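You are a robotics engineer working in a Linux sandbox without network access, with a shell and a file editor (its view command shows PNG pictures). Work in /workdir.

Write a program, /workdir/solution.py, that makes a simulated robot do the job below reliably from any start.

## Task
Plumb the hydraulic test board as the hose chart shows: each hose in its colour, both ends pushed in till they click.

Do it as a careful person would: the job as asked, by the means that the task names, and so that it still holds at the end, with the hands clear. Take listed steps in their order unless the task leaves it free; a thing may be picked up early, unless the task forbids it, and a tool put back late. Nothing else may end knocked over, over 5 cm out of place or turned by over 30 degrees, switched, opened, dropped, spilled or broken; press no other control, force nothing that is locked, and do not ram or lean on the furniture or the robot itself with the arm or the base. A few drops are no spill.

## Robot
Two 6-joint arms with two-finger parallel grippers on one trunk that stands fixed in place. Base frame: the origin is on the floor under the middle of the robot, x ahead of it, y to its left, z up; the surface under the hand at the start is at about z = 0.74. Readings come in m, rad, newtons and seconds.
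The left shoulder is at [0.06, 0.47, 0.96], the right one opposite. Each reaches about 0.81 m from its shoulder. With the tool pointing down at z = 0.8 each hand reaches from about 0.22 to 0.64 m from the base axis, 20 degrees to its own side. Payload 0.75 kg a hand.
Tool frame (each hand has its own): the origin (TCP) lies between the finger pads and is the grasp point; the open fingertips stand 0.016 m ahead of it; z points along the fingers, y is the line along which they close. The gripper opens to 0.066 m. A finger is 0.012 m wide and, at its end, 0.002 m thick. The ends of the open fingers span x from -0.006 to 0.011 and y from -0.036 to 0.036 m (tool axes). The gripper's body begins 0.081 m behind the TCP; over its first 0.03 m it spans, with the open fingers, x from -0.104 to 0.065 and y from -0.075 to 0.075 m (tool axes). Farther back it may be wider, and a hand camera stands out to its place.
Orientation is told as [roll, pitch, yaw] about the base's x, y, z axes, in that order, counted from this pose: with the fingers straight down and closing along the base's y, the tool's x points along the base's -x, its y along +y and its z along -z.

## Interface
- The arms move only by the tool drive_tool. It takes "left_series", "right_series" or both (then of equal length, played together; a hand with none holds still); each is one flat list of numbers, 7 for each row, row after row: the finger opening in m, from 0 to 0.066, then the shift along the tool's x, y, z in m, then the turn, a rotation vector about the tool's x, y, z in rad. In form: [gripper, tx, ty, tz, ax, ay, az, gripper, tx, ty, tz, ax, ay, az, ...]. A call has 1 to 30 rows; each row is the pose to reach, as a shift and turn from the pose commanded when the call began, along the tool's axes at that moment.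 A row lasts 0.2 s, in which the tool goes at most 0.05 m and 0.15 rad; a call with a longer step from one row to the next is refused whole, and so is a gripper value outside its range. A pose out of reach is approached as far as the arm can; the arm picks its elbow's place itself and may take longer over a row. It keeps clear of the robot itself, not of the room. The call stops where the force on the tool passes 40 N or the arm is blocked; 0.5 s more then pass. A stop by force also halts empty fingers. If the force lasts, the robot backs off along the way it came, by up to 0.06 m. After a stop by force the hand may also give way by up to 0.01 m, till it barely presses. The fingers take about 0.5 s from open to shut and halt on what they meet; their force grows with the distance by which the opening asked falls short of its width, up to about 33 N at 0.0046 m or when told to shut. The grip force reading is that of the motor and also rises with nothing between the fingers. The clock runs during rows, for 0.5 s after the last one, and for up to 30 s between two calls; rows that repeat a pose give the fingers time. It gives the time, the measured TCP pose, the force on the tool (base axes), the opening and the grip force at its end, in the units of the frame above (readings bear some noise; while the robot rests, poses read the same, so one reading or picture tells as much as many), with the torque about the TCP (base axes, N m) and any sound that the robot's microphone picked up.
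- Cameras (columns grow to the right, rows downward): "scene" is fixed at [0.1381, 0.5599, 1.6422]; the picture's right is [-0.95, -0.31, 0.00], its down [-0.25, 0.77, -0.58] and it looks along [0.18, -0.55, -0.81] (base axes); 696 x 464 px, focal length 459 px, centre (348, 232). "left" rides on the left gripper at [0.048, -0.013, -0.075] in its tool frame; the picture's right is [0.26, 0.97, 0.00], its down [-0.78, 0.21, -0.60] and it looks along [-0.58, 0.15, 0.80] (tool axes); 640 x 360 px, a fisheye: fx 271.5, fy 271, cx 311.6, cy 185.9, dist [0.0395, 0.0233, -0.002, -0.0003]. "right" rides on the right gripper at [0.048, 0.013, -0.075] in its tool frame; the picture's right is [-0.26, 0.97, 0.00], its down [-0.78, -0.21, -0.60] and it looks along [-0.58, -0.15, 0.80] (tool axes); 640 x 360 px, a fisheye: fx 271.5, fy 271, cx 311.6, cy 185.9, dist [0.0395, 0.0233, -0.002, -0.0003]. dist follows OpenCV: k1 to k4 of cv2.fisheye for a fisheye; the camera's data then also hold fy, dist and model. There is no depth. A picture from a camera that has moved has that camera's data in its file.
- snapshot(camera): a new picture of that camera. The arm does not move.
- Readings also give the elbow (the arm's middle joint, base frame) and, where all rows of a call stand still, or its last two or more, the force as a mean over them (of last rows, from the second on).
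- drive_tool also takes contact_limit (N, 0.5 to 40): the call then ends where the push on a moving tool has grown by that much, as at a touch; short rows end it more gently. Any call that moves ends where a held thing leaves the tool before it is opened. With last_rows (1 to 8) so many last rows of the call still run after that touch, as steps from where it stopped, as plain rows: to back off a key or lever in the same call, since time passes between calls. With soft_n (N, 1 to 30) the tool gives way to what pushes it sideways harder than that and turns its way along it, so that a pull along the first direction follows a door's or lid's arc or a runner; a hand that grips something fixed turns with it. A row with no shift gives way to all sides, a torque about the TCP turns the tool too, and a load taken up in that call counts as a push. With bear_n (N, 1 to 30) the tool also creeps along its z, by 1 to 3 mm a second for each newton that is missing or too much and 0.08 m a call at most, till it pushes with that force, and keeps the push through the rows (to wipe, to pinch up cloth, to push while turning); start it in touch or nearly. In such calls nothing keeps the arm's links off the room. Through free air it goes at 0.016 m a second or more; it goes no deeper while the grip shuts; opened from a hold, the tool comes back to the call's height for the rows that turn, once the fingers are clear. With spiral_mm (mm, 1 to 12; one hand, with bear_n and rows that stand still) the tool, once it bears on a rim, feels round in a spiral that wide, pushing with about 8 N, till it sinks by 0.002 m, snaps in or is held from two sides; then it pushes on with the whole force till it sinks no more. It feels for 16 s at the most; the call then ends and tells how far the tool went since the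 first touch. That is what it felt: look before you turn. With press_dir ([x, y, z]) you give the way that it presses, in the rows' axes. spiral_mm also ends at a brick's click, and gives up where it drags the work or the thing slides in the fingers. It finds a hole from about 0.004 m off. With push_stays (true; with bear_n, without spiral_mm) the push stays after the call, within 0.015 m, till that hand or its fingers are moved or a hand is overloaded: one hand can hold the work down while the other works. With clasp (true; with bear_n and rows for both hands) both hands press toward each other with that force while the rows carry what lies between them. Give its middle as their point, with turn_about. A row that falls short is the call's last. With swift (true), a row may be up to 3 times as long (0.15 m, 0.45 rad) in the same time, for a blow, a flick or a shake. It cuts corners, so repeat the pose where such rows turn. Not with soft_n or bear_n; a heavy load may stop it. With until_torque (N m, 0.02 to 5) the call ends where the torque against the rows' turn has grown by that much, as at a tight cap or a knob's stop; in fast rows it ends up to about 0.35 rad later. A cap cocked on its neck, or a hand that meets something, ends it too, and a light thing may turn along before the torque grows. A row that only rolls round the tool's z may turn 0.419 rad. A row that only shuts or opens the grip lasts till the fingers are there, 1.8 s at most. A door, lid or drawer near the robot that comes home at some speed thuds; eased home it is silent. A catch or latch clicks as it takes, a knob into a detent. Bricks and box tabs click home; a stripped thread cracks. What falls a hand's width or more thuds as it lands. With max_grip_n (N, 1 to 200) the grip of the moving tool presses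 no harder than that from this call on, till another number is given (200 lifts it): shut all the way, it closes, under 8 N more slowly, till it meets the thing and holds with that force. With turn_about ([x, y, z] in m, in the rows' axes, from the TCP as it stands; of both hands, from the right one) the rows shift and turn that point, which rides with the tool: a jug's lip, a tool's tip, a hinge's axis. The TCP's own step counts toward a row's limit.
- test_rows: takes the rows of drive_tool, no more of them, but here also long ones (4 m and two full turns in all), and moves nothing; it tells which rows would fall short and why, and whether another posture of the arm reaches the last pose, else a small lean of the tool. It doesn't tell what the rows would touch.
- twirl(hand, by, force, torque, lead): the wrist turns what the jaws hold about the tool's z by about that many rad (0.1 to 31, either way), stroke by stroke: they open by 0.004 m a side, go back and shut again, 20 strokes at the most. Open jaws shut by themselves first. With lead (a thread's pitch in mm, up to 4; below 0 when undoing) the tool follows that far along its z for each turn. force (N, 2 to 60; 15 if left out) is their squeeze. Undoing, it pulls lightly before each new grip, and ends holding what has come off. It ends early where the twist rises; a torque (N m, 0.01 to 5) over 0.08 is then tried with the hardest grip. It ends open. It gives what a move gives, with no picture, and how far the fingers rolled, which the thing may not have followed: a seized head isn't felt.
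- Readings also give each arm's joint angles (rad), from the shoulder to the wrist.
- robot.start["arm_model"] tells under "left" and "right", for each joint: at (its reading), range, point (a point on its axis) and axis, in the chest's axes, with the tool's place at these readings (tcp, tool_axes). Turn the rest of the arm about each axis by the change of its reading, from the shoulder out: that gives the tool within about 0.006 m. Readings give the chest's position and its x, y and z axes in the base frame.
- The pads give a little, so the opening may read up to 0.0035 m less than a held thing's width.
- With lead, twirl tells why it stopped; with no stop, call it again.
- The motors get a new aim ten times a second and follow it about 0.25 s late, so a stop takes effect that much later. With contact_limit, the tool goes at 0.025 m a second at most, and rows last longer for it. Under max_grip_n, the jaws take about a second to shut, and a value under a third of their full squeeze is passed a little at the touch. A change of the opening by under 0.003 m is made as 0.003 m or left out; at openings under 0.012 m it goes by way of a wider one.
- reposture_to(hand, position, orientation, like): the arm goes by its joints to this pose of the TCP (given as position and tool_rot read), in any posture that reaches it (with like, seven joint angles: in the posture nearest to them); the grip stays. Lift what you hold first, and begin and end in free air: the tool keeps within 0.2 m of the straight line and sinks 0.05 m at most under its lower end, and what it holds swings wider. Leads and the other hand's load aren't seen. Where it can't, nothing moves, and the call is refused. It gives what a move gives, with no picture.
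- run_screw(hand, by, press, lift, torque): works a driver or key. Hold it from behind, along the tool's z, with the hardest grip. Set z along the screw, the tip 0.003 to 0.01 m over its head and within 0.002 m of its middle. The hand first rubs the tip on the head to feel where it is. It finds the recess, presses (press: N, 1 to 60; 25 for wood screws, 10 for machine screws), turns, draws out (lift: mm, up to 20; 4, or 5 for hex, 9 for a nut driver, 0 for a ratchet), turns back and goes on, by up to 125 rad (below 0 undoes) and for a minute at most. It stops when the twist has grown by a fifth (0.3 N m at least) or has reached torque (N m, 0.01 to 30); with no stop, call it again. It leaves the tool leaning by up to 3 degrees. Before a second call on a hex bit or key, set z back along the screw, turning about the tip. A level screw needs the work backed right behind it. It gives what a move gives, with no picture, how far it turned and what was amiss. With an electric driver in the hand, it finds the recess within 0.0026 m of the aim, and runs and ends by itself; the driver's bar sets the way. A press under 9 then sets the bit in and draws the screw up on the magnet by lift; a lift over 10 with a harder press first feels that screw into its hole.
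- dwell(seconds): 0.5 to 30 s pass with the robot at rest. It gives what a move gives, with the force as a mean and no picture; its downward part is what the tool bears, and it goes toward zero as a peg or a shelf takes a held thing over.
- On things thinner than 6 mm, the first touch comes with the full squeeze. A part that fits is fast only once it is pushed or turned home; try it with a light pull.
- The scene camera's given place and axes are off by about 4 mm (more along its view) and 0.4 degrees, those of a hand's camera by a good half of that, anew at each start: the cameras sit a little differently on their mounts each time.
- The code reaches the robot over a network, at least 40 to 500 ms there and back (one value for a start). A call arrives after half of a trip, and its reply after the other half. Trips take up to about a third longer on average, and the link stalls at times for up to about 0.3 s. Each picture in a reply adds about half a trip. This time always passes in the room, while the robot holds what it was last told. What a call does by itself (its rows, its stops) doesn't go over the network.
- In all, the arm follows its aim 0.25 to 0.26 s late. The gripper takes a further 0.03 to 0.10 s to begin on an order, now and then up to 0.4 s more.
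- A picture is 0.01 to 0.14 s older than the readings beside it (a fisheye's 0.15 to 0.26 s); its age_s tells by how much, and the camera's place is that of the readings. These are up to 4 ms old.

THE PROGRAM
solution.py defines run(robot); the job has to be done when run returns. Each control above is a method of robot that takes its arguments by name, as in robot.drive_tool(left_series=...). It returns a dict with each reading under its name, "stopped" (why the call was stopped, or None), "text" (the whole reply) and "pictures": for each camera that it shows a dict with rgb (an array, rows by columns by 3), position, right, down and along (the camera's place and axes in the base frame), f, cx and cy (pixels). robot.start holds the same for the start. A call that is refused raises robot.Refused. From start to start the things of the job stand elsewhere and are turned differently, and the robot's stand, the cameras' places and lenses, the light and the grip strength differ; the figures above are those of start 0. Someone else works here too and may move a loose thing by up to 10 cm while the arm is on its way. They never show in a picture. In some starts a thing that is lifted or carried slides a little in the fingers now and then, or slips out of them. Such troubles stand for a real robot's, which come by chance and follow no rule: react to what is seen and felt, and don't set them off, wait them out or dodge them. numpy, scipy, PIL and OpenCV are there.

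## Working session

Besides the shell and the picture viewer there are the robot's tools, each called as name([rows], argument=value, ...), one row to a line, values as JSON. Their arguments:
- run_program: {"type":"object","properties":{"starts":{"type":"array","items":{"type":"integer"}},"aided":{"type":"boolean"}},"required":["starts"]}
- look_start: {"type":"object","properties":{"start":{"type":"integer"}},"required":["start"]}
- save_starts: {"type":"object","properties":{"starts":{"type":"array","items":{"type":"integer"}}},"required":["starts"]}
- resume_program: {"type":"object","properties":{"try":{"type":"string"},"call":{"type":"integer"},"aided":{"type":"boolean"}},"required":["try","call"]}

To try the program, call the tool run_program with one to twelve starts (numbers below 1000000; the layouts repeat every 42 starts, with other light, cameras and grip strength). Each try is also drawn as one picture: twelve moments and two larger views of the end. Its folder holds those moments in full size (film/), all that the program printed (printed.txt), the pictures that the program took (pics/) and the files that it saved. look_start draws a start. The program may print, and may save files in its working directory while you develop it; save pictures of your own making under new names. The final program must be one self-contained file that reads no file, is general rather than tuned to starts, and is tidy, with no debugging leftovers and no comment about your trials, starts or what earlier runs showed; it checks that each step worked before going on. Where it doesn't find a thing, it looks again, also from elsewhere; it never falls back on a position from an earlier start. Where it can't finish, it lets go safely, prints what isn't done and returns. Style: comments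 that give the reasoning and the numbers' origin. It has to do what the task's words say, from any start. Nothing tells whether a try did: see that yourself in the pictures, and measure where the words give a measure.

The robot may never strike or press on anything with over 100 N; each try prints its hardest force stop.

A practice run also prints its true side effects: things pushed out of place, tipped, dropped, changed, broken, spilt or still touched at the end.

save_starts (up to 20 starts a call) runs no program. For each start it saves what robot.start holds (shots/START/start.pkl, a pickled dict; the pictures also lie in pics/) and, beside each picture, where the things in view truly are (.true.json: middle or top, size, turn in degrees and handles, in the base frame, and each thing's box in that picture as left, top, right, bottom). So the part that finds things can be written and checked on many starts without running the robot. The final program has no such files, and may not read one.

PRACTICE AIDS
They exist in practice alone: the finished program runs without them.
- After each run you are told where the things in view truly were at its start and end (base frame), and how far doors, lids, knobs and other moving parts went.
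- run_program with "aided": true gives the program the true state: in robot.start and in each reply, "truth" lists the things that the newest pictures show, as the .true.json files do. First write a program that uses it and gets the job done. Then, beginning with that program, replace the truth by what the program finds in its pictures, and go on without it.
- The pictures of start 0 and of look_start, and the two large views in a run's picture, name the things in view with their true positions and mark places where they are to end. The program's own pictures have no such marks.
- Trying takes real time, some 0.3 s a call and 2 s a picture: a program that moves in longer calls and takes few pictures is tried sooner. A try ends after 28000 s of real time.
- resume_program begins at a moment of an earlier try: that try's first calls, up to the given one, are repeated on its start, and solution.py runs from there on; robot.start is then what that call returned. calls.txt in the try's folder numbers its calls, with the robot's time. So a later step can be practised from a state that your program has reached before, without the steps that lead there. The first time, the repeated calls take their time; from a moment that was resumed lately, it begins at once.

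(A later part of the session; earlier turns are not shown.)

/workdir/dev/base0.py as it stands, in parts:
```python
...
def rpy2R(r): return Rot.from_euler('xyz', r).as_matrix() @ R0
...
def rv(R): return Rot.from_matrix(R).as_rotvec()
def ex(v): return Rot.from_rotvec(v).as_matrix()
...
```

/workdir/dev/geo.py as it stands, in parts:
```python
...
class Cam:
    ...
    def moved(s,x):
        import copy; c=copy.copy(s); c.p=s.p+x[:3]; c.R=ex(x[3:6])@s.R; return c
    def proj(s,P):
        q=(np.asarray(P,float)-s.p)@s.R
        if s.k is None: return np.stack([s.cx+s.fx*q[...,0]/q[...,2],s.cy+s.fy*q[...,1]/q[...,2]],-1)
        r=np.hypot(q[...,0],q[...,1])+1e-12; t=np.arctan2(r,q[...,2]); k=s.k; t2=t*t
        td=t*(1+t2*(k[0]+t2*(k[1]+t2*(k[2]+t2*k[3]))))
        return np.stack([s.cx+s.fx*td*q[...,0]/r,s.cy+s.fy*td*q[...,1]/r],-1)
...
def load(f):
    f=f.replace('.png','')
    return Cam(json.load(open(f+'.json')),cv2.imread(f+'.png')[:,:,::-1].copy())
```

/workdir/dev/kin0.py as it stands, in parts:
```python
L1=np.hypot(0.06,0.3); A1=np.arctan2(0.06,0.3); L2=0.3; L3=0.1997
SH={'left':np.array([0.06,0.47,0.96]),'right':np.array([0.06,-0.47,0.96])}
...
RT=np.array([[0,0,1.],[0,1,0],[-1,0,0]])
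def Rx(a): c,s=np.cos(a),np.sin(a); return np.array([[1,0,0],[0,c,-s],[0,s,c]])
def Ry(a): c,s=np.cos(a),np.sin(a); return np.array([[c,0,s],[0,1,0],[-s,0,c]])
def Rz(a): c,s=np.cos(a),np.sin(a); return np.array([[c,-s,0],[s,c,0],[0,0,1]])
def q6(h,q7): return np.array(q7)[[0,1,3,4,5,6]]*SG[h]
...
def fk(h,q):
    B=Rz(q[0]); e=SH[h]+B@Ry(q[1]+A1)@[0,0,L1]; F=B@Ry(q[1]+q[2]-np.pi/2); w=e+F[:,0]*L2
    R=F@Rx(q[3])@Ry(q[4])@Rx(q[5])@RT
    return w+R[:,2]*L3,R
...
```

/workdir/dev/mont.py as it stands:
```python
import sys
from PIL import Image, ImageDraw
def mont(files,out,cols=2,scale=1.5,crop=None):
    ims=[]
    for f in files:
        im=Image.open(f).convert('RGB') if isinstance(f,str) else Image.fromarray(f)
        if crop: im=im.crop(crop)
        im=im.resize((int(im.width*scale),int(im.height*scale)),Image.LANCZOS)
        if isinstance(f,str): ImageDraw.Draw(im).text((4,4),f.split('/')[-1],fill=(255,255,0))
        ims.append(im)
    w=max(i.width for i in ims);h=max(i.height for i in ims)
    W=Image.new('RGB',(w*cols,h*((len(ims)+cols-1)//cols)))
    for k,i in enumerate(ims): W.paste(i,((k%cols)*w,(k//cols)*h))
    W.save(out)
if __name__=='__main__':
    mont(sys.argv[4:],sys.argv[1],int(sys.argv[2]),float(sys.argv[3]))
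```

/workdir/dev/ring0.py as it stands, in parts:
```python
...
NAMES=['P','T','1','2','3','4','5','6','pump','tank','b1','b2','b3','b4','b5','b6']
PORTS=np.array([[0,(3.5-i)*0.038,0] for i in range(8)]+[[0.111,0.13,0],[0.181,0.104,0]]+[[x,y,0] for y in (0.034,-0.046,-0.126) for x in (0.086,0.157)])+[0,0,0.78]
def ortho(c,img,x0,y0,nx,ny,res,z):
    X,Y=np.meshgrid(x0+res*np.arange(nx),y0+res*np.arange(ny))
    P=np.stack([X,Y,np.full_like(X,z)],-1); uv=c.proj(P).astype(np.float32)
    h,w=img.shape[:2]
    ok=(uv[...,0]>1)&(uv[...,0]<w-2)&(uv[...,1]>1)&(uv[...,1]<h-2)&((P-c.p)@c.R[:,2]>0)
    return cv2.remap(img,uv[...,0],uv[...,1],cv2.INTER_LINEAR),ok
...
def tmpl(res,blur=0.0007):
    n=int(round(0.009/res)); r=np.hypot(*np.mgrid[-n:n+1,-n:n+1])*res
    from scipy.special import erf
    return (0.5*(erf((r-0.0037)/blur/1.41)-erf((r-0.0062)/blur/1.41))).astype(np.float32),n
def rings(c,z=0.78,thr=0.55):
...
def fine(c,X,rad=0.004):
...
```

View /workdir/v/a.png

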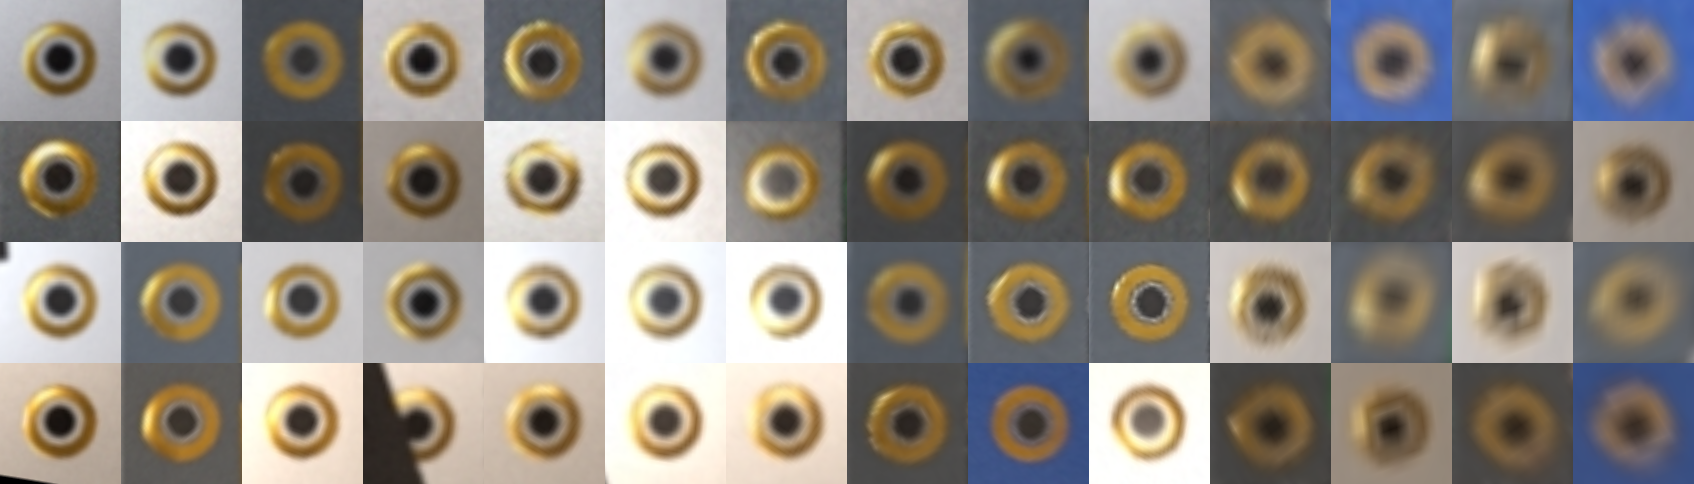

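View /workdir/v/b.png

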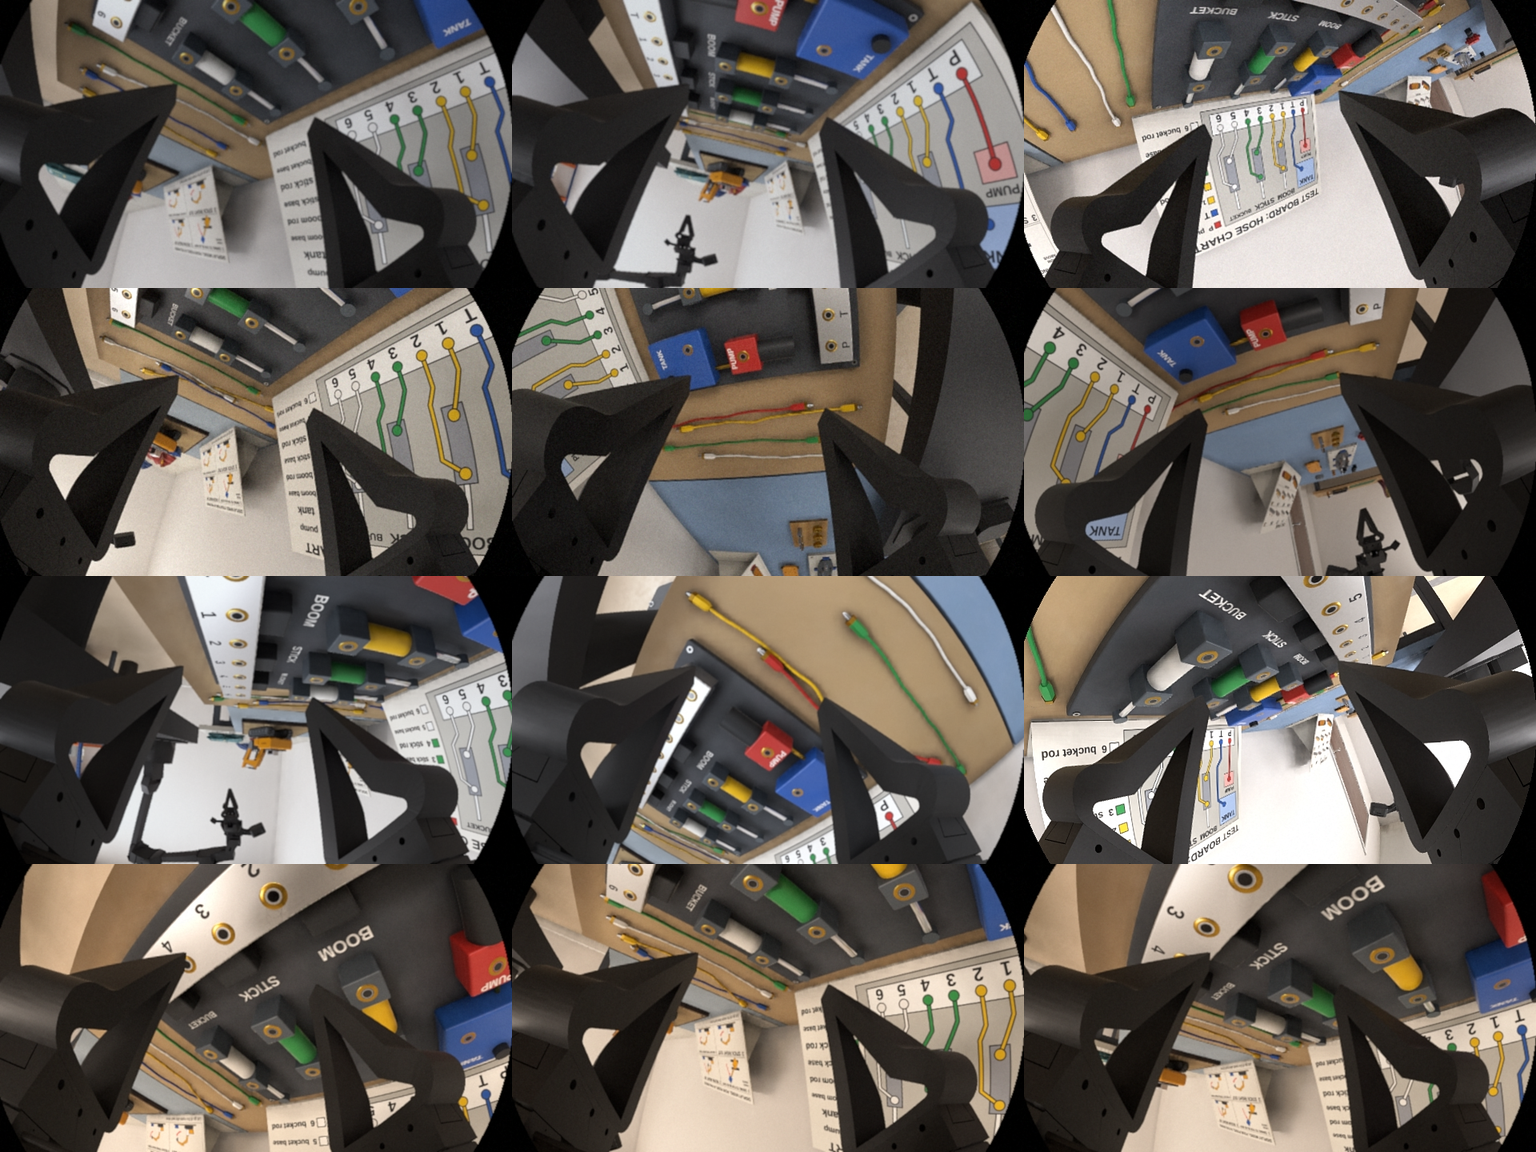

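```bash
cd /workdir/dev; sed -i 's/n=int(round(0.009\/res))/n=int(round(0.0096\/res))/; s/r-0.0037/r-0.0045/; s/r-0.0062/r-0.0075/' ring0.py; python3 ring0.py; cat > fit0.py <<'EOF'
from ring0 import *
exec(open('base0.py').read()); exec(open('kin0.py').read())
out=pickle.load(open('cal.pkl','rb'))
def prep(r):
    h=r['h']; m=r['m']; q=q6(h,m[h+'_joint angles']); p,R=np.array(m[h+'_position']),rpy2R(m[h+'_tool_rot'])
    s=least_squares(lambda x:np.r_[(fk(h,x)[0]-p)/1e-4,rv(fk(h,x)[1]@R.T)/5e-4,(x-q)/2e-3],q); r['q']=s.x
    r['p'],r['R']=fk(h,s.x); c=r['c']
    r['mp']=r['R'].T@(c.p-r['p']); r['mR']=r['R'].T@c.R
    r['tau']=torque(h,s.x)
def torque(h,q):
    B=Rz(q[0]); e=SH[h]+B@Ry(q[1]+A1)@[0,0,L1]; F=B@Ry(q[1]+q[2]-np.pi/2); w=e+F[:,0]*L2
    G=F@Rx(q[3]); R=G@Ry(q[4])@Rx(q[5])@RT
    ms=[(0.79,SH[h]+(e-SH[h])*0.68),(0.32,e+F[:,0]*0.105),(0.41,e+F[:,0]*0.25),(0.115,w+R[:,2]*0.045),(0.6,w+R@[-0.012,0,0.085])]
    J=[(SH[h],B[:,2],0),(SH[h],B[:,1],0),(e,B[:,1],1),(w,F[:,0],3),(w,G[:,1],3),(w,R[:,2],4)]
    return np.array([sum(np.cross(c-o,[0,0,-9.81*m])@a for m,c in ms[k:]) for o,a,k in J])
def model(r,x,mode):
    q=r['q']+x[:6]
    if mode>=1: q=q+x[12:18]*r['tau']
    if mode>=2: q=q+x[18:24]*np.tanh(r['tau']/0.03)
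    if mode>=3: q=q+x[24:30]*(r['q']-[-0.8 if r['h']=='left' else 0.8,0.5,1.4,0,1,0])
    p,R=fk(r['h'],q); c=r['c'].moved(np.zeros(6)); c.p=p+R@(r['mp']+x[6:9]); c.R=R@ex(x[9:12])@r['mR']; return c
SIG=np.r_[[0.1]*6,[0.002]*3,[0.004]*3,[0.02]*6,[0.02]*6,[0.05]*6]
def board(y,off,P=PORTS): return P@Rz(y[2]).T+[off[0]+y[0],off[1]+y[1],y[3]]
def fit(rec,off,mode,x0=None,P=PORTS):
    use=[r for r in rec if r['a'] and len(r['a'][1])>=3]
    def res(x,split=False):
        X=board(x[60:],off,P); o=[]
        for r in use:
            F=r['a'][1]; o.append((model(r,x[:30] if r['h']=='left' else x[30:60],mode).proj(X[F[:,0].astype(int)])-F[:,1:3]).ravel())
        if split: return o
        return np.r_[np.concatenate(o),x[:30]/SIG,x[30:60]/SIG,x[60:]/[0.05,0.05,0.05,0.003]]
    s=least_squares(res,np.zeros(64) if x0 is None else x0,loss='soft_l1',x_scale=0.01,max_nfev=25)
    return s.x,res(s.x,True)
if __name__=='__main__':
  for st,(off,rec) in out.items():
    for r in rec: prep(r)
    x=None
    for mode in range(4):
        x,o=fit([r for r in rec if r['a'] and len(r['a'][1])>=6],off,mode,x)
        print(st,mode,'median rms',np.median([np.sqrt((e**2).mean()) for e in o]).round(2),np.max([np.sqrt((e**2).mean()) for e in o]).round(2),x[60:])
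        if mode in(1,3):
          for k in (0,30): print('  ',np.degrees(x[k:k+6]).round(1),(x[k+6:k+9]*1000).round(1),np.degrees(x[k+9:k+12]).round(1),'c',(x[k+12:k+18]*1000).round(1),'b',(x[k+18:k+24]*1000).round(1),'s',(x[k+24:k+30]*1000).round(1))
  pickle.dump(out,open('cal2.pkl','wb'))
EOF
time python3 fit0.py
```

```text
0 [6, 6, 5, 4, 7, 7, 10, 7, 10, 6, 5, 12, 7, 5, 9, 7, 6, 9, 4, 12, 5, 11, 6, 11, 7, 9, 16, 11, 12, 8, 8, 8, 9, 9, 9, 9, 8, 10, 14, 10, 9, 10, 4, 8, 10, 7, 7, 8, 11, 10, 8, 7]
2 [10, 6, 0, 12, 5, 11, 6, 10, 8, 6, 5, 4, 4, 5, 4, 0, 7, 6, 4, 5, 7, 8, 8, 9, 9, 6, 7, 5, 7, 9, 9, 6, 7, 11, 5, 8, 4, 0, 7, 8, 4, 5, 9, 10, 8, 0, 5, 4, 4, 5, 13, 7]
4 [7, 9, 7, 9, 7, 7, 0, 9, 8, 7, 8, 4, 7, 6, 7, 9, 6, 7, 9, 0, 6, 13, 6, 5, 12, 9, 12, 11, 7, 9, 8, 11, 7, 8, 9, 7, 8, 12, 13, 8, 9, 7, 9, 9, 7, 11, 8, 9, 9, 6, 12, 10]
7 [6, 8, 0, 5, 10, 6, 12, 11, 6, 10, 0, 8, 7, 8, 7, 6, 5, 6, 4, 9, 0, 0, 7, 6, 0, 7, 9, 7, 8, 11, 6, 7, 6, 7, 8, 8, 8, 8, 11, 4, 9, 5, 8, 15, 4, 8, 9, 5, 10, 12, 6, 7]
0 0 median rms 0.79 32.64 [-0.0023  0.0042  0.0021  0.0015]
0 1 median rms 0.71 32.83 [-0.001   0.0042  0.0012 -0.    ]
   [-2.   1.2 -0.5  5.8  0.2 -0. ] [-0.7  2.1 -1.2] [-0.3  0.  -0. ] c [-0.  -1.3 -0.  -8.7 -6.  19.7] b [-0. -0. -0.  0.  0.  0.] s [-0. -0.  0.  0.  0. -0.]
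   [ 0.7  1.  -1.  -1.4  2.3  4.6] [ 2.7  0.5 -0.9] [-0.1 -0.1  0. ] c [ 0.  -0.6 -1.6 -3.8 -4.7  3.1] b [ 0. -0.  0.  0.  0. -0.] s [-0. -0.  0.  0.  0.  0.]
0 2 median rms 0.67 32.83 [-0.0011  0.0043  0.0018 -0.0003]
0 3 median rms 0.53 32.26 [ 0.0013  0.0043  0.0008 -0.0029]
   [-1.8  1.4 -2.4  5.8  0.1  0.1] [-0.7  1.7 -0.4] [-0.4  0.1 -0. ] c [  0.   -0.7   8.4 -26.  -14.7   0.3] b [-0.   1.  -1.5  0.5  1.2 10. ] s [-4.3  6.1 10.6 -7.9  1.9 -0.6]
   [ 0.5  0.9 -2.5 -1.5  2.5  4.5] [ 2.3  0.7 -0.4] [-0.1 -0.   0. ] c [ 0.   0.7  3.8 -6.8 -4.3  0.4] b [-0.   0.6 -1.6  0.1 -0.   0.5] s [ 1.6  3.1 13.7 -0.4  3.9  0.3]
2 0 median rms 0.63 1.89 [-0.0195 -0.0166 -0.0099 -0.0006]
2 1 median rms 0.63 1.65 [-0.0187 -0.0168 -0.0095 -0.0027]
   [-1.3  0.6 -0.2  2.5 -1.7 -4.2] [ 2.3  2.1 -0.2] [-0.  -0.2 -0. ] c [-0.  -1.  -0.5 11.7  1.9 -0.7] b [ 0.  0.  0.  0. -0. -0.] s [-0.  0.  0.  0.  0. -0.]
   [-0.7  0.1  0.6  0.5 -0.5 -0.9] [-1.4  0.8  1.8] [-0.2 -0.1 -0. ] c [ -0.   -0.   -0.6 -10.7   3.4 -12.1] b [-0. -0.  0.  0. -0.  0.] s [ 0.  0.  0.  0. -0. -0.]
2 2 median rms 0.62 1.6 [-0.0183 -0.016  -0.0083 -0.001 ]
2 3 median rms 0.57 1.32 [-0.0175 -0.0158 -0.0082 -0.0011]
   [-1.1 -0.8 -0.6  2.5 -1.4 -4.2] [ 2.   2.1 -1.2] [-0.  -0.2 -0. ] c [-0.   2.5  0.5 10.7  2.2 -0. ] b [-0.  -0.6 -0.4  0.6 -1.  -1.4] s [ 2.4 -5.   9.   0.3  4.  -0.3]
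   [-0.6 -1.5  0.5  0.5 -0.2 -0.8] [-0.9  0.7  0.6] [-0.1  0.  -0. ] c [-0.   5.4 -5.2  9.2  8.5 -1.2] b [-0.  -1.   0.3 -5.4  2.3 -0.5] s [ -1.6 -23.5   7.2  -3.7  10.4  -0.5]
4 0 median rms 0.81 62.76 [-0.0032  0.0059  0.0055  0.0014]
4 1 median rms 0.81 62.29 [-0.003   0.0062  0.0063 -0.0004]
   [-0.4 -0.  -0.   2.5  1.9  4.3] [ 3.8  0.5 -4.9] [-0.1 -0.2 -0. ] c [  0.    0.   -1.   27.4   2.4 -10.2] b [-0.  0.  0. -0.  0.  0.] s [-0. -0.  0.  0.  0.  0.]
   [-0.1  0.5 -0.9  0.6  1.7  2.9] [-0.8 -0.4 -2.1] [-0.4  0.   0. ] c [ 0.  -0.8  1.1 -0.2 -4.1 -4.9] b [ 0. -0.  0. -0.  0. -0.] s [-0. -0.  0.  0. -0.  0.]
4 2 median rms 0.8 62.13 [-0.0031  0.0062  0.006  -0.0003]
4 3 median rms 0.78 61.38 [-0.0035  0.0064  0.0056 -0.0007]
   [-0.4  0.6  0.2  2.5  1.9  4.2] [ 3.9  0.  -4.1] [-0.2 -0.3 -0. ] c [-0.  -1.8 -1.7 48.5  5.1  0.3] b [ 0.   0.4  0.1 -2.1  0.7 -3.4] s [-2.1 11.2 -1.2 -4.7  0.2 -2.4]
   [-0.1  0.5 -1.6  0.6  1.9  2.9] [-0.8 -0.  -2.6] [-0.3  0.1  0. ] c [ 0.  -0.7  3.6 -4.5 -7.2  0.1] b [-0.   0.4 -1.1 -0.8  0.3 -1.2] s [ 2.2  5.6  7.  -2.9  3.8  0.1]
7 0 median rms 0.67 1.84 [ 0.004   0.0003 -0.009  -0.0029]
7 1 median rms 0.65 1.95 [ 0.004  -0.0002 -0.0101 -0.0035]
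   [-0.5  0.3  0.3 -0.4 -0.6 -6.3] [ 3.1 -0.9 -3. ] [-0.1 -0.1 -0. ] c [ 0.  -0.4 -1.1  4.2  3.7 -5.1] b [-0. -0.  0. -0.  0. -0.] s [ 0. -0. -0.  0. -0.  0.]
   [ 0.2  0.2  1.3 -3.   1.1  2.9] [ 0.6  1.1 -2.2] [-0.  -0.1 -0. ] c [ 0.   0.5 -3.2  6.   2.8 -2.4] b [ 0.  0. -0.  0. -0. -0.] s [-0. -0. -0.  0.  0.  0.]
7 2 median rms 0.65 1.96 [ 0.0042 -0.0002 -0.0102 -0.0033]
7 3 median rms 0.59 1.45 [ 0.0032 -0.0003 -0.0115 -0.0014]
   [-0.5  0.1 -0.4 -0.4 -0.3 -6.3] [ 3.  -0.9 -2.9] [-0.1 -0.1 -0. ] c [-0.  -0.6  2.9 -4.5  6.1  0.1] b [-0.   0.  -0.3 -0.3  0.2  1.1] s [ 5.8 11.7  8.9 -6.1  5.  -1. ]
   [ 0.2  0.   0.9 -2.9  1.5  3. ] [ 0.2  1.8 -3.3] [ 0.1 -0.  -0. ] c [-0.   0.8 -2.2  2.2 10.5  0. ] b [-0.   0.   0.6 -0.4 -0.6 -0.6] s [ 5.2 12.3 10.4 -2.8  7.9 -1. ]
real	0m39.483s
user	0m45.856s
sys	0m0.381s
```

```bash
cd /workdir/dev; cat > fit1.py <<'EOF'
from fit0 import *
out=pickle.load(open('cal2.pkl','rb'))
P=PORTS.copy(); XS={}
for it in range(3):
  for st,(off,rec) in out.items():
    x,o=fit([r for r in rec if r['a'] and len(r['a'][1])>=(6 if it==0 else 3)],off,1,XS.get(st),P); XS[st]=x
    X=board(x[60:],off,P)
    for r in rec:
        c=model(r,x[:30] if r['h']=='left' else x[30:60],1); F=fine(c,X,0.004)
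        F=F[(F[:,3]>0.75)]; d=np.linalg.norm(X[F[:,0].astype(int)]-c.p,axis=1); F=F[d*d/(c.p[2]-0.78)<0.6]
        r['a']=(c,F)
  # joint fit with the ports free
  idx=np.r_[0:12,13:18,30:42,43:48,60:63]; sts=list(out); n=len(idx)
  def res(z,split=False):
    Pz=P+z[:48].reshape(-1,3); o=[]; pr_=[]
    for k,st in enumerate(sts):
        x=np.zeros(64); x[idx]=z[48+k*n:48+(k+1)*n]; off,rec=out[st]; X=board(x[60:],off,Pz); XS[st]=x
        for r in rec:
            F=r['a'][1]
            if len(F): o.append((model(r,x[:30] if r['h']=='left' else x[30:60],1).proj(X[F[:,0].astype(int)])-F[:,1:3]).ravel()*2)
        pr_+=[x[:30]/SIG,x[30:60]/SIG,x[60:]/[0.05,0.05,0.05,0.003]]
    if split: return o
    return np.r_[np.concatenate(o),np.concatenate(pr_),z[:48]/0.005]
  if it==0: continue
  s=least_squares(res,np.r_[np.zeros(48),np.concatenate([XS[st][idx] for st in sts])],loss='soft_l1',x_scale=0.01,max_nfev=5)
  o=res(s.x,True); P=P+s.x[:48].reshape(-1,3); print('rms',np.median([np.sqrt((e**2).mean())/2 for e in o]),np.percentile([np.sqrt((e**2).mean())/2 for e in o],[90,100]))
print(((P-[*P[:8].mean(0)[:2],0])*1000).round(1))
for st,x in XS.items():
  print(st,x[60:],out[st][0])
  for k in (0,30): print('  ',np.degrees(x[k:k+6]).round(1),(x[k+6:k+9]*1000).round(1),np.degrees(x[k+9:k+12]).round(1),'c',(x[k+12:k+18]*1000).round(1))
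pickle.dump((out,XS,P),open('cal3.pkl','wb'))
EOF
time python3 fit1.py
```

```text
rms 1.0789852713939965 [2.4368 5.0656]
rms 1.0740228592543595 [2.4612 5.1169]
[[   0.  133.  780.]
 [   0.   95.  780.]
 [   0.   57.  780.]
 [   0.   19.  780.]
 [   0.  -19.  780.]
 [   0.  -57.  780.]
 [   0.  -95.  780.]
 [   0. -133.  780.]
 [ 111.  130.  780.]
 [ 181.  104.  780.]
 [  86.   34.  780.]
 [ 157.   34.  780.]
 [  86.  -46.  780.]
 [ 157.  -46.  780.]
 [  86. -126.  780.]
 [ 157. -126.  780.]]
0 [-0.0003  0.0046  0.0005  0.    ] (0.297, 0.012)
   [-1.9  1.3 -0.5  5.8  0.2  0. ] [-0.6  2.1 -0.9] [-0.3 -0.  -0. ] c [ 0.  -1.3  0.3 -6.5 -4.1 11. ]
   [ 0.7  1.3 -1.2 -1.5  2.3  4.6] [ 2.7  0.6 -0.6] [-0.1 -0.1  0. ] c [ 0.  -1.2 -1.5 -3.9 -2.7  0.5]
2 [-0.0191 -0.0162 -0.0087  0.    ] (0.32, -0.02)
   [-1.3  0.   0.2  2.5 -1.6 -4.2] [ 2.3  2.  -0.5] [-0.1 -0.2 -0. ] c [ 0.  -0.2 -1.4 13.4  2.3 -3.2]
   [-0.6  0.1  0.5  0.6 -0.5 -0.9] [-1.6  1.2  1.5] [-0.1 -0.  -0. ] c [  0.   -0.2  -0.  -18.    0.9  -9.2]
4 [-0.0034  0.0067  0.0075  0.    ] (0.35, 0.06)
   [-0.5  0.1 -0.1  2.6  1.7  4.1] [ 3.8  0.7 -5.1] [-0.1 -0.1 -0. ] c [ 0.  -0.3  0.1 10.5  2.4 -5.8]
   [-0.   0.7 -1.   0.6  1.7  3. ] [-1.  -0.3 -2.1] [-0.4  0.1  0. ] c [ 0.  -1.1  0.7  0.3 -5.  -3.1]
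7 [ 0.004   0.0003 -0.0095  0.    ] (0.34, -0.04)
   [-0.5  0.2  0.4 -0.4 -0.6 -6.3] [ 3.2 -0.9 -3. ] [-0.1 -0.1 -0. ] c [ 0.  -0.2 -0.6  4.6  2.6 -2.9]
   [ 0.2  0.4  1.3 -3.   1.1  2.9] [ 0.6  1.4 -2.4] [ 0.  -0.2 -0. ] c [ 0.   0.2 -3.5  3.5 -0.2 -1.5]
real	0m42.415s
user	0m51.220s
sys	0m0.538s
```

```bash
cd /workdir/dev; cat >> geo.py <<'EOF'
def gn(res,x,it=4,eps=1e-6,c=1.5):
    x=np.array(x,float)
    for _ in range(it):
        r=res(x); J=np.stack([(res(x+eps*e)-r)/eps for e in np.eye(len(x))],1); dx=np.zeros(len(x))
        for k in range(4):
            w=1/(1+((r+J@dx)/c)**2); dx=-np.linalg.solve(J.T@(J*w[:,None])+1e-9*np.eye(len(x)),J.T@(w*r))
        x+=dx
    return x
EOF
python3 - <<'EOF'
s=open('fit1.py').read()
s=s.replace("s=least_squares(res,np.r_[np.zeros(48),np.concatenate([XS[st][idx] for st in sts])],loss='soft_l1',x_scale=0.01,max_nfev=5)","class s: x=gn(res,np.r_[np.zeros(48),np.concatenate([XS[st][idx] for st in sts])],2)")
open('fit1.py','w').write(s)
EOF
time python3 fit1.py
```

```text
rms 0.3885158918225069 [0.9486 4.4388]
rms 0.37517223129459254 [0.942  4.8066]
[[   0.3  133.4  780.6]
 [   0.2   95.4  780.7]
 [   0.1   57.2  780.7]
 [  -0.    19.1  780.7]
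 [  -0.1  -19.1  780.9]
 [  -0.2  -57.2  781.1]
 [  -0.2  -95.4  781.1]
 [  -0.2 -133.4  781. ]
 [ 110.7  130.1  780.9]
 [ 180.6  104.8  780.9]
 [  85.3   34.9  781. ]
 [ 155.5   34.7  781.1]
 [  85.1  -45.4  781.1]
 [ 155.2  -45.5  781.3]
 [  84.9 -125.6  781.3]
 [ 155.  -125.7  781.5]]
0 [-0.0001  0.0037  0.0019  0.    ] (0.297, 0.012)
   [-1.9  1.4 -0.6  5.8  0.2  0.1] [-1.2  2.4 -1.7] [-0.2  0.1 -0. ] c [ 0.  -1.5  0.1 -9.4 -4.9 19.1]
   [ 0.6  0.9 -1.1 -1.5  2.3  4.5] [2.7 0.9 0.3] [-0.1 -0.2  0. ] c [ 0.  -0.9 -0.5  1.   0.   3. ]
2 [-0.0195 -0.0175 -0.008   0.    ] (0.32, -0.02)
   [-1.4  0.  -0.3  2.5 -1.7 -4.2] [ 2.   2.4 -1.2] [-0.  -0.2 -0. ] c [ 0.  -0.4  0.5  2.1  0.  -7.2]
   [-0.6 -0.5  0.7  0.6 -0.2 -1. ] [-1.4  0.9  2.1] [-0.1 -0.2 -0. ] c [ 0.   0.4 -0.4 -8.2 -0.7 -6.5]
4 [-0.0042  0.0061  0.0069  0.    ] (0.35, 0.06)
   [-0.6  0.4 -0.7  2.6  1.8  4. ] [ 4.   1.1 -6.3] [ 0.  -0.2  0. ] c [ 0.  -0.9  2.8 -2.7 -7.4 -6.9]
   [ 0.   0.3 -0.9  0.6  1.8  3. ] [-0.6 -0.5 -1.4] [-0.4 -0.1  0. ] c [ 0.  -0.9  1.5  2.  -5.8 -4.3]
7 [ 0.003  -0.0006 -0.0097  0.    ] (0.34, -0.04)
   [-0.6 -0.3  0.3 -0.4 -0.5 -6.4] [ 2.9 -1.1 -3.9] [-0.1 -0.1 -0. ] c [ 0.   0.1  0.3 -2.7  1.1 -7.2]
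   [ 0.2 -0.5  1.1 -2.9  1.1  2.9] [ 1.   1.6 -2. ] [ 0.1 -0.3  0. ] c [ 0.   0.9 -0.2  1.4 -7.1  3.5]
real	0m58.048s
user	0m59.560s
sys	0m0.734s
```

```bash
cd /workdir/dev; sed -i 's/\[\[0.111,0.13,0\],\[0.181,0.104,0\]\]/[[0.110,0.13,0],[0.180,0.105,0]]/; s/(0.034,-0.046,-0.126) for x in (0.086,0.157)/(0.035,-0.045,-0.125) for x in (0.085,0.155)/' ring0.py
cat > t.py <<'EOF'
from fit0 import *
from mont import mont
out,XS,P=pickle.load(open('cal3.pkl','rb'))
st=0; off,rec=out[st]; x,o=fit(rec,off,0,None,PORTS); print(x[60:], np.median([np.sqrt((e**2).mean()) for e in o]))
print([ (i,round(float(np.sqrt((e**2).mean())),1)) for i,e in enumerate(o) if np.sqrt((e**2).mean())>0.9])
ims=[]
for z in (0.78,0.748):
    acc=[]
    for r in rec:
        c=model(r,x[:30] if r['h']=='left' else x[30:60],0)
        c.p=(c.p-[off[0]+x[60],off[1]+x[61],x[63]])@Rz(x[62]); c.R=Rz(x[62]).T@c.R; r['cb']=c
        o,ok=ortho(c,c.rgb,-0.1,-0.25,800,1000,0.0005,z)
        o=o.astype(np.float32); o[~ok]=np.nan
        X,Y=np.meshgrid(-0.1+0.0005*np.arange(800),-0.25+0.0005*np.arange(1000)); d=np.hypot(X-c.p[0],Y-c.p[1])
        uv=c.proj(np.stack([X,Y,X*0+z],-1)); o[d>1.0*(c.p[2]-z)]=np.nan
        u=uv[...,0] if r['h']=='left' else 623-uv[...,0]
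        o[(uv[...,1]>100)&((u<240)|(u>380))]=np.nan
        acc.append(o.astype(np.float16))
    m=np.nan_to_num(np.stack([np.nanmedian(np.stack([a[...,k] for a in acc]).astype(np.float32),0) for k in range(3)],-1)).astype(np.uint8)
    m=np.ascontiguousarray(m[::-1])
    for v in np.arange(-0.1,0.3,0.05): u=int(round((v+0.1)/0.0005)); cv2.line(m,(u,0),(u,15),(255,0,255)); cv2.putText(m,'%.2f'%v,(u,28),0,0.4,(255,0,255))
    for v in np.arange(-0.25,0.25,0.05): u=999-int(round((v+0.25)/0.0005)); cv2.line(m,(0,u),(15,u),(255,0,255)); cv2.putText(m,'%.2f'%v,(16,u),0,0.4,(255,0,255))
    ims.append(m)
mont(ims,'../v/a.png',2,1)
pickle.dump((x,off,rec),open('cal4.pkl','wb'))
EOF
python3 t.py 2>/dev/null
```

```text
[-0.001   0.0038  0.      0.0034] 0.5617257245944729
[(3, 1.2), (4, 1.1), (11, 1.0), (16, 1.1), (21, 1.0), (23, 1.2), (46, 1.0)]
```

View /workdir/v/a.png

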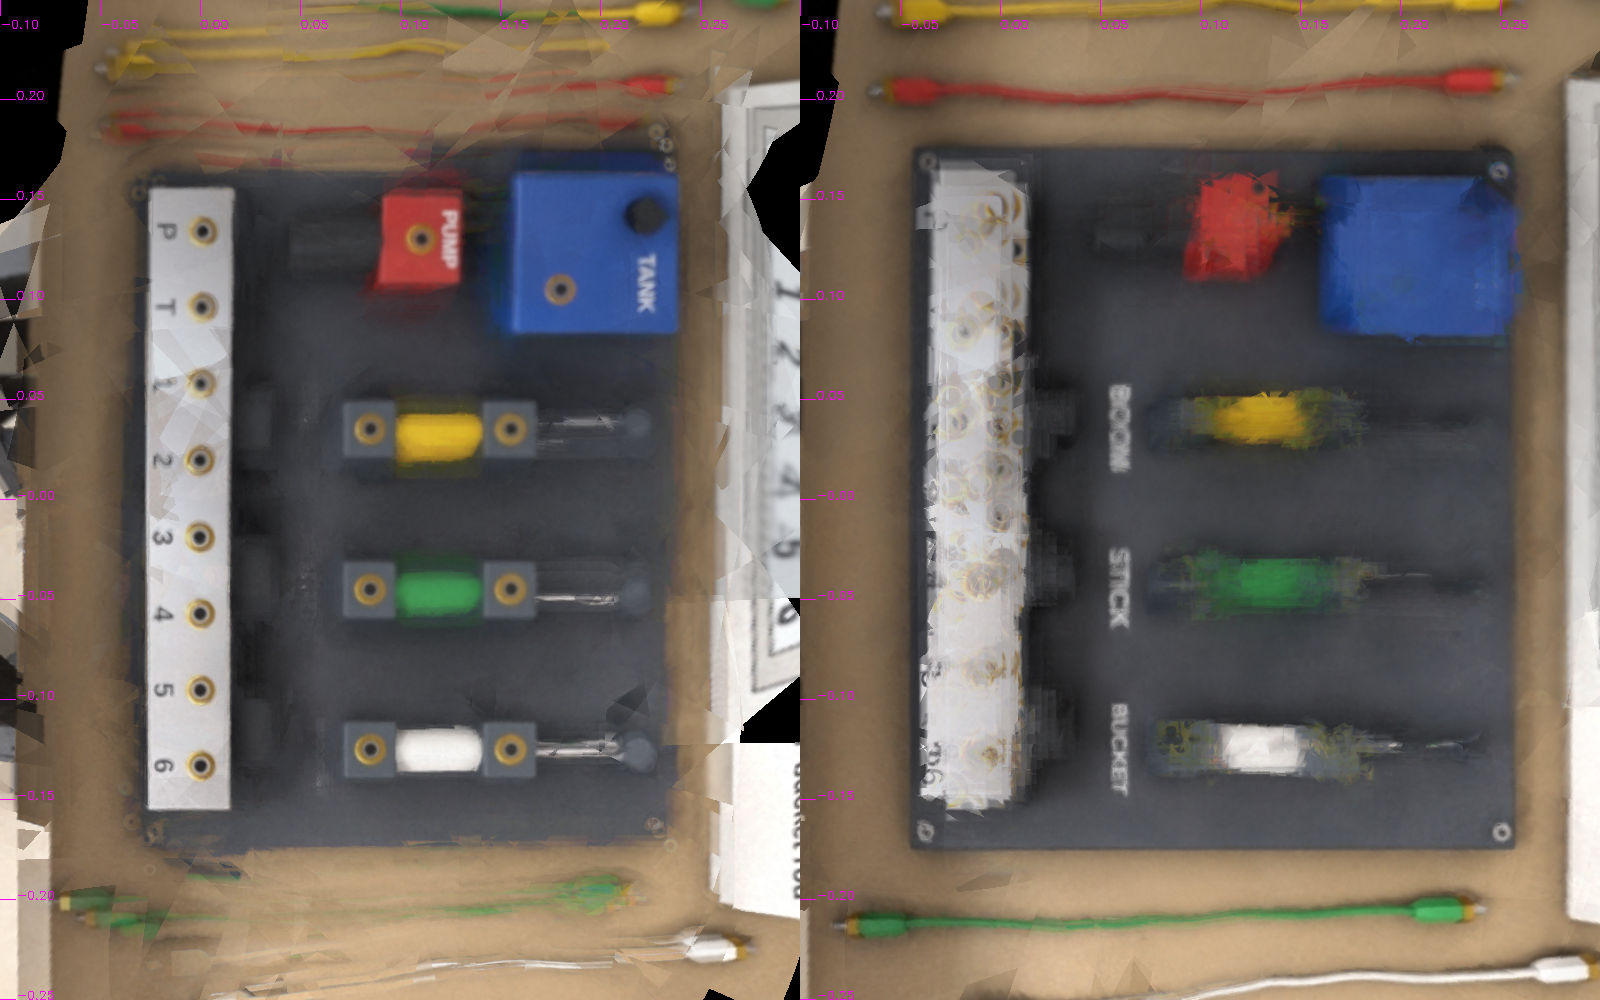

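```bash
cd /workdir/dev; cat >> kin0.py <<'EOF'
def jac(h,q):
    B=Rz(q[0]); e=SH[h]+B@Ry(q[1]+A1)@[0,0,L1]; F=B@Ry(q[1]+q[2]-np.pi/2); w=e+F[:,0]*L2
    G=F@Rx(q[3]); R=G@Ry(q[4])@Rx(q[5])@RT; p=w+R[:,2]*L3
    return np.array([np.r_[np.cross(a,p-o),a] for o,a in ((SH[h],B[:,2]),(SH[h],B[:,1]),(e,B[:,1]),(w,F[:,0]),(w,G[:,1]),(w,R[:,2]))]).T
EOF
cat > t.py <<'EOF'
from fit0 import *
import re
out=pickle.load(open('cal2.pkl','rb'))
for st,(off,rec) in out.items():
    cm={'left':[],'right':[]}
    for l in open(f'../runs/006_start{st}/printed.txt'):
        m=re.match(r'(left|right) .*?\[(.*?)\]',l)
        if m: cm[m[1]].append(np.array(m[2].split(),float))
    for h in cm:
        R=[r for r in rec if r['h']==h]; C=np.array(cm[h][1:27]); Q=np.array([r['q'] for r in R]); prev=np.array(cm[h][0:26])
        T=np.array([jac(h,r['q']).T@np.r_[r['m'][h+'_ft_force'],r['m'][h+'_torque']] for r in R]); G=np.array([r['tau'] for r in R])
        E=Q-C; D=np.sign(C-prev); big=np.abs(C-prev)>0.06
        o=[]
        for j in range(6):
            A=np.c_[E[:,j],G[:,j]]; k=np.linalg.lstsq(A,T[:,j],rcond=None)[0]
            b=big[:,j]; B=np.c_[D[b,j],G[b,j],np.ones(b.sum())]; f=np.linalg.lstsq(B,E[b,j],rcond=None)[0]
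            o.append('K%6.1f g%5.2f e%.2f|f%5.1f g%5.1f c%5.1f e%.1f'%(k[0],k[1],np.std(A@k-T[:,j]),*(f*1000),1000*np.std(B@f-E[b,j])))
        print(st,h[0],' ; '.join(o[:3])); print('   ',' ; '.join(o[3:]))
EOF
python3 t.py
```

```text
0 l K  17.5 g 0.00 e0.77|f -0.6 g  0.0 c -0.7 e2.9 ; K -16.2 g 0.15 e0.91|f-14.5 g  1.7 c  8.1 e2.4 ; K 366.1 g-0.61 e1.75|f -8.5 g -1.8 c 12.8 e4.4
    K  13.8 g 0.54 e0.22|f -4.8 g  8.3 c  0.1 e3.2 ; K-162.5 g 3.19 e2.59|f -5.3 g 10.9 c  0.6 e4.2 ; K  -0.2 g 0.04 e0.06|f -3.8 g 84.8 c  0.7 e4.3
0 r K -20.0 g 0.00 e0.67|f -1.4 g  0.0 c  1.0 e1.7 ; K  -3.6 g 0.09 e1.19|f-14.6 g  3.1 c -2.8 e1.5 ; K 378.4 g-0.81 e1.82|f -8.4 g  3.4 c -4.4 e3.1
    K -14.2 g 0.29 e0.20|f -3.8 g 25.0 c  0.9 e5.9 ; K-211.6 g 1.10 e2.38|f -3.6 g  3.8 c  0.3 e3.0 ; K  -3.5 g-1.55 e0.05|f -4.3 g-59.3 c -0.3 e6.0
2 l K  55.7 g 0.00 e0.55|f -1.2 g  0.0 c -0.7 e1.9 ; K  -3.3 g 0.11 e1.48|f-13.8 g  2.3 c  3.3 e1.9 ; K 356.3 g-0.69 e1.76|f -9.3 g  0.8 c  4.9 e3.3
    K  -5.1 g 0.51 e0.22|f -1.8 g 14.6 c -0.7 e5.6 ; K-132.7 g-0.02 e2.44|f -4.8 g  2.4 c  1.2 e3.9 ; K   0.8 g-0.63 e0.05|f -2.7 g292.1 c  1.1 e5.2
2 r K -10.4 g 0.00 e0.78|f -1.4 g  0.0 c -0.3 e1.5 ; K  28.1 g 0.02 e1.35|f-13.5 g  2.3 c  3.0 e1.9 ; K 343.6 g-0.70 e1.62|f -7.8 g  3.6 c -4.8 e2.4
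    K  -2.4 g 1.04 e0.20|f -5.6 g 11.6 c -1.6 e4.1 ; K-188.0 g 3.81 e2.01|f -4.9 g 16.3 c -1.3 e2.7 ; K  -1.9 g-0.92 e0.06|f -4.2 g 73.2 c  1.4 e4.8
4 l K  30.0 g 0.00 e0.64|f -1.7 g  0.0 c  0.2 e1.3 ; K   8.2 g 0.07 e1.08|f-12.2 g  1.7 c  5.0 e4.9 ; K 383.3 g-0.75 e1.30|f -8.4 g  3.3 c -2.8 e2.6
    K  12.8 g-0.93 e0.24|f -4.2 g  7.9 c -0.4 e3.5 ; K-211.0 g 2.31 e2.06|f -3.8 g  9.0 c -1.3 e3.1 ; K  -1.8 g 0.58 e0.05|f -4.8 g-12.2 c  2.4 e4.3
4 r K  60.1 g 0.00 e1.05|f -1.1 g  0.0 c  0.6 e2.1 ; K  26.1 g 0.05 e0.99|f-15.3 g  2.6 c  1.4 e2.2 ; K 349.2 g-0.59 e1.66|f -7.7 g -2.1 c 13.5 e4.0
    K  -4.0 g 0.99 e0.23|f -4.9 g 21.2 c  0.3 e3.9 ; K -77.0 g-1.19 e2.48|f -5.5 g 13.0 c  0.4 e3.6 ; K  -3.7 g-1.11 e0.06|f -4.9 g 82.0 c  0.5 e3.9
7 l K  -9.2 g 0.00 e1.04|f -1.4 g  0.0 c  0.1 e2.0 ; K  -1.1 g 0.14 e1.19|f-15.5 g  3.3 c -3.7 e2.6 ; K 355.8 g-0.54 e2.50|f -7.5 g -3.0 c 16.1 e4.5
    K -13.3 g 0.51 e0.23|f -4.5 g 14.9 c  0.4 e4.7 ; K -38.4 g 0.86 e3.07|f -4.5 g 16.2 c  0.2 e3.7 ; K  -0.4 g 0.72 e0.05|f -4.5 g-28.5 c -0.4 e4.8
7 r K  40.2 g 0.00 e0.66|f -0.3 g  0.0 c -0.1 e2.7 ; K  11.9 g 0.04 e1.47|f-14.3 g  2.5 c  2.3 e2.3 ; K 355.5 g-0.57 e1.82|f -7.9 g  3.4 c -4.7 e3.3
    K   0.8 g-0.43 e0.25|f -4.0 g 24.6 c  0.3 e3.7 ; K-166.3 g 4.82 e2.31|f -4.8 g  9.0 c  0.3 e3.5 ; K  -1.5 g-1.01 e0.05|f -5.5 g-17.9 c  0.1 e3.9
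```

```bash
cd /workdir/dev; python3 - <<'EOF'
s=open('t.py').read()
s=s.replace("T=np.array([jac(h,r['q']).T@np.r_[r['m'][h+'_ft_force'],r['m'][h+'_torque']] for r in R])","T=np.array([tq(h,r) for r in R])")
s=s.replace("for st,(off","""def tq(h,r):
    J=jac(h,r['q']); F=np.array(r['m'][h+'_ft_force']); t=np.array(r['m'][h+'_torque'])
    return np.r_[(J.T@np.r_[F,-np.cross(r['R'][:,2]*L3,F)*W])[:3],(J[3:].T@t)[3:]]
import sys; W=float(sys.argv[1])
for st,(off""",1)
s=s.replace("out.items():","list(out.items())[:2]:")
open('t.py','w').write(s)
EOF
python3 t.py 1; python3 t.py 0 | head -2
```

```text
0 l K  51.5 g 0.00 e0.21|f -0.6 g  0.0 c -0.7 e2.9 ; K 153.5 g-0.33 e0.63|f-14.5 g  1.7 c  8.1 e2.4 ; K 111.7 g-0.20 e0.61|f -8.5 g -1.8 c 12.8 e4.4
    K  12.0 g 0.19 e0.06|f -4.8 g  8.3 c  0.1 e3.2 ; K  35.0 g-0.28 e0.18|f -5.3 g 10.9 c  0.6 e4.2 ; K  -0.2 g 0.04 e0.06|f -3.8 g 84.8 c  0.7 e4.3
0 r K  21.8 g 0.00 e0.27|f -1.4 g  0.0 c  1.0 e1.7 ; K 155.9 g-0.33 e0.39|f-14.6 g  3.1 c -2.8 e1.5 ; K 147.6 g-0.31 e0.51|f -8.4 g  3.4 c -4.4 e3.1
    K   8.9 g 0.06 e0.07|f -3.8 g 25.0 c  0.9 e5.9 ; K  42.9 g-0.25 e0.17|f -3.6 g  3.8 c  0.3 e3.0 ; K  -3.5 g-1.55 e0.05|f -4.3 g-59.3 c -0.3 e6.0
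2 l K  69.2 g 0.00 e0.19|f -1.2 g  0.0 c -0.7 e1.9 ; K 161.1 g-0.34 e0.46|f-13.8 g  2.3 c  3.3 e1.9 ; K 140.5 g-0.28 e0.52|f -9.3 g  0.8 c  4.9 e3.3
    K   7.1 g-0.01 e0.08|f -1.8 g 14.6 c -0.7 e5.6 ; K  29.2 g 0.05 e0.17|f -4.8 g  2.4 c  1.2 e3.9 ; K   0.8 g-0.63 e0.05|f -2.7 g292.1 c  1.1 e5.2
2 r K  -1.4 g 0.00 e0.24|f -1.4 g  0.0 c -0.3 e1.5 ; K 161.5 g-0.35 e0.53|f-13.5 g  2.3 c  3.0 e1.9 ; K 150.5 g-0.30 e0.43|f -7.8 g  3.6 c -4.8 e2.4
    K   7.7 g-0.09 e0.08|f -5.6 g 11.6 c -1.6 e4.1 ; K  37.6 g-0.28 e0.14|f -4.9 g 16.3 c -1.3 e2.7 ; K  -1.9 g-0.92 e0.06|f -4.2 g 73.2 c  1.4 e4.8
0 l K  19.4 g 0.00 e0.79|f -0.6 g  0.0 c -0.7 e2.9 ; K -26.6 g 0.18 e0.98|f-14.5 g  1.7 c  8.1 e2.4 ; K 383.9 g-0.64 e1.80|f -8.5 g -1.8 c 12.8 e4.4
    K  12.0 g 0.19 e0.06|f -4.8 g  8.3 c  0.1 e3.2 ; K  35.0 g-0.28 e0.18|f -5.3 g 10.9 c  0.6 e4.2 ; K  -0.2 g 0.04 e0.06|f -3.8 g 84.8 c  0.7 e4.3
```

```bash
cd /workdir/dev; cat > t.py <<'EOF'
from fit0 import *
from mont import mont
out,XS,P=pickle.load(open('cal3.pkl','rb')); x=XS[0]
def views(f):
    L=pickle.load(open(f'../runs/{f}/log.pkl','rb')); o=[]
    for t,r in L:
        if 'left_position' in r: m=r
        for h in ('left','right'):
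            if h in r['pictures']:
                d=dict(h=h,m=m,c=Cam(r['pictures'][h])); 
                prep(d); d['cc']=model(d,x[:30] if h=='left' else x[30:60],1); o.append(d)
    return o
V3=views('003_start0'); V4=views('004_start0')
ims=[]
for d,Ps in ((V3[-1],[(0.315,0.306),(0.253,0.259),(0.249,0.219)]),(V3[-2],[(0.315,0.306),(0.249,0.219)]),(V4[3],[(0.249,0.219)]),(V4[5],[(0.249,0.219)])):
    c=d['cc']
    for p in Ps:
        o,ok=ortho(c,c.rgb,p[0]-0.03,p[1]-0.015,600,300,0.0001,0.746); o=o[::-1].copy()
        for k in range(0,600,50): cv2.line(o,(k,0),(k,14 if k%100 else 25),(255,0,255))
        for k in range(0,300,50): cv2.line(o,(0,k),(14,k),(255,0,255))
        ims.append(o); print(d['h'],c.p,p)
mont(ims,'../v/a.png',3,1)
EOF
python3 t.py
```

```text
left [0.2316 0.3017 0.8566] (0.315, 0.306)
left [0.2316 0.3017 0.8566] (0.253, 0.259)
left [0.2316 0.3017 0.8566] (0.249, 0.219)
left [0.2621 0.3133 0.9047] (0.315, 0.306)
left [0.2621 0.3133 0.9047] (0.249, 0.219)
left [0.2645 0.2201 0.8692] (0.249, 0.219)
left [0.2639 0.2205 0.8454] (0.249, 0.219)
```

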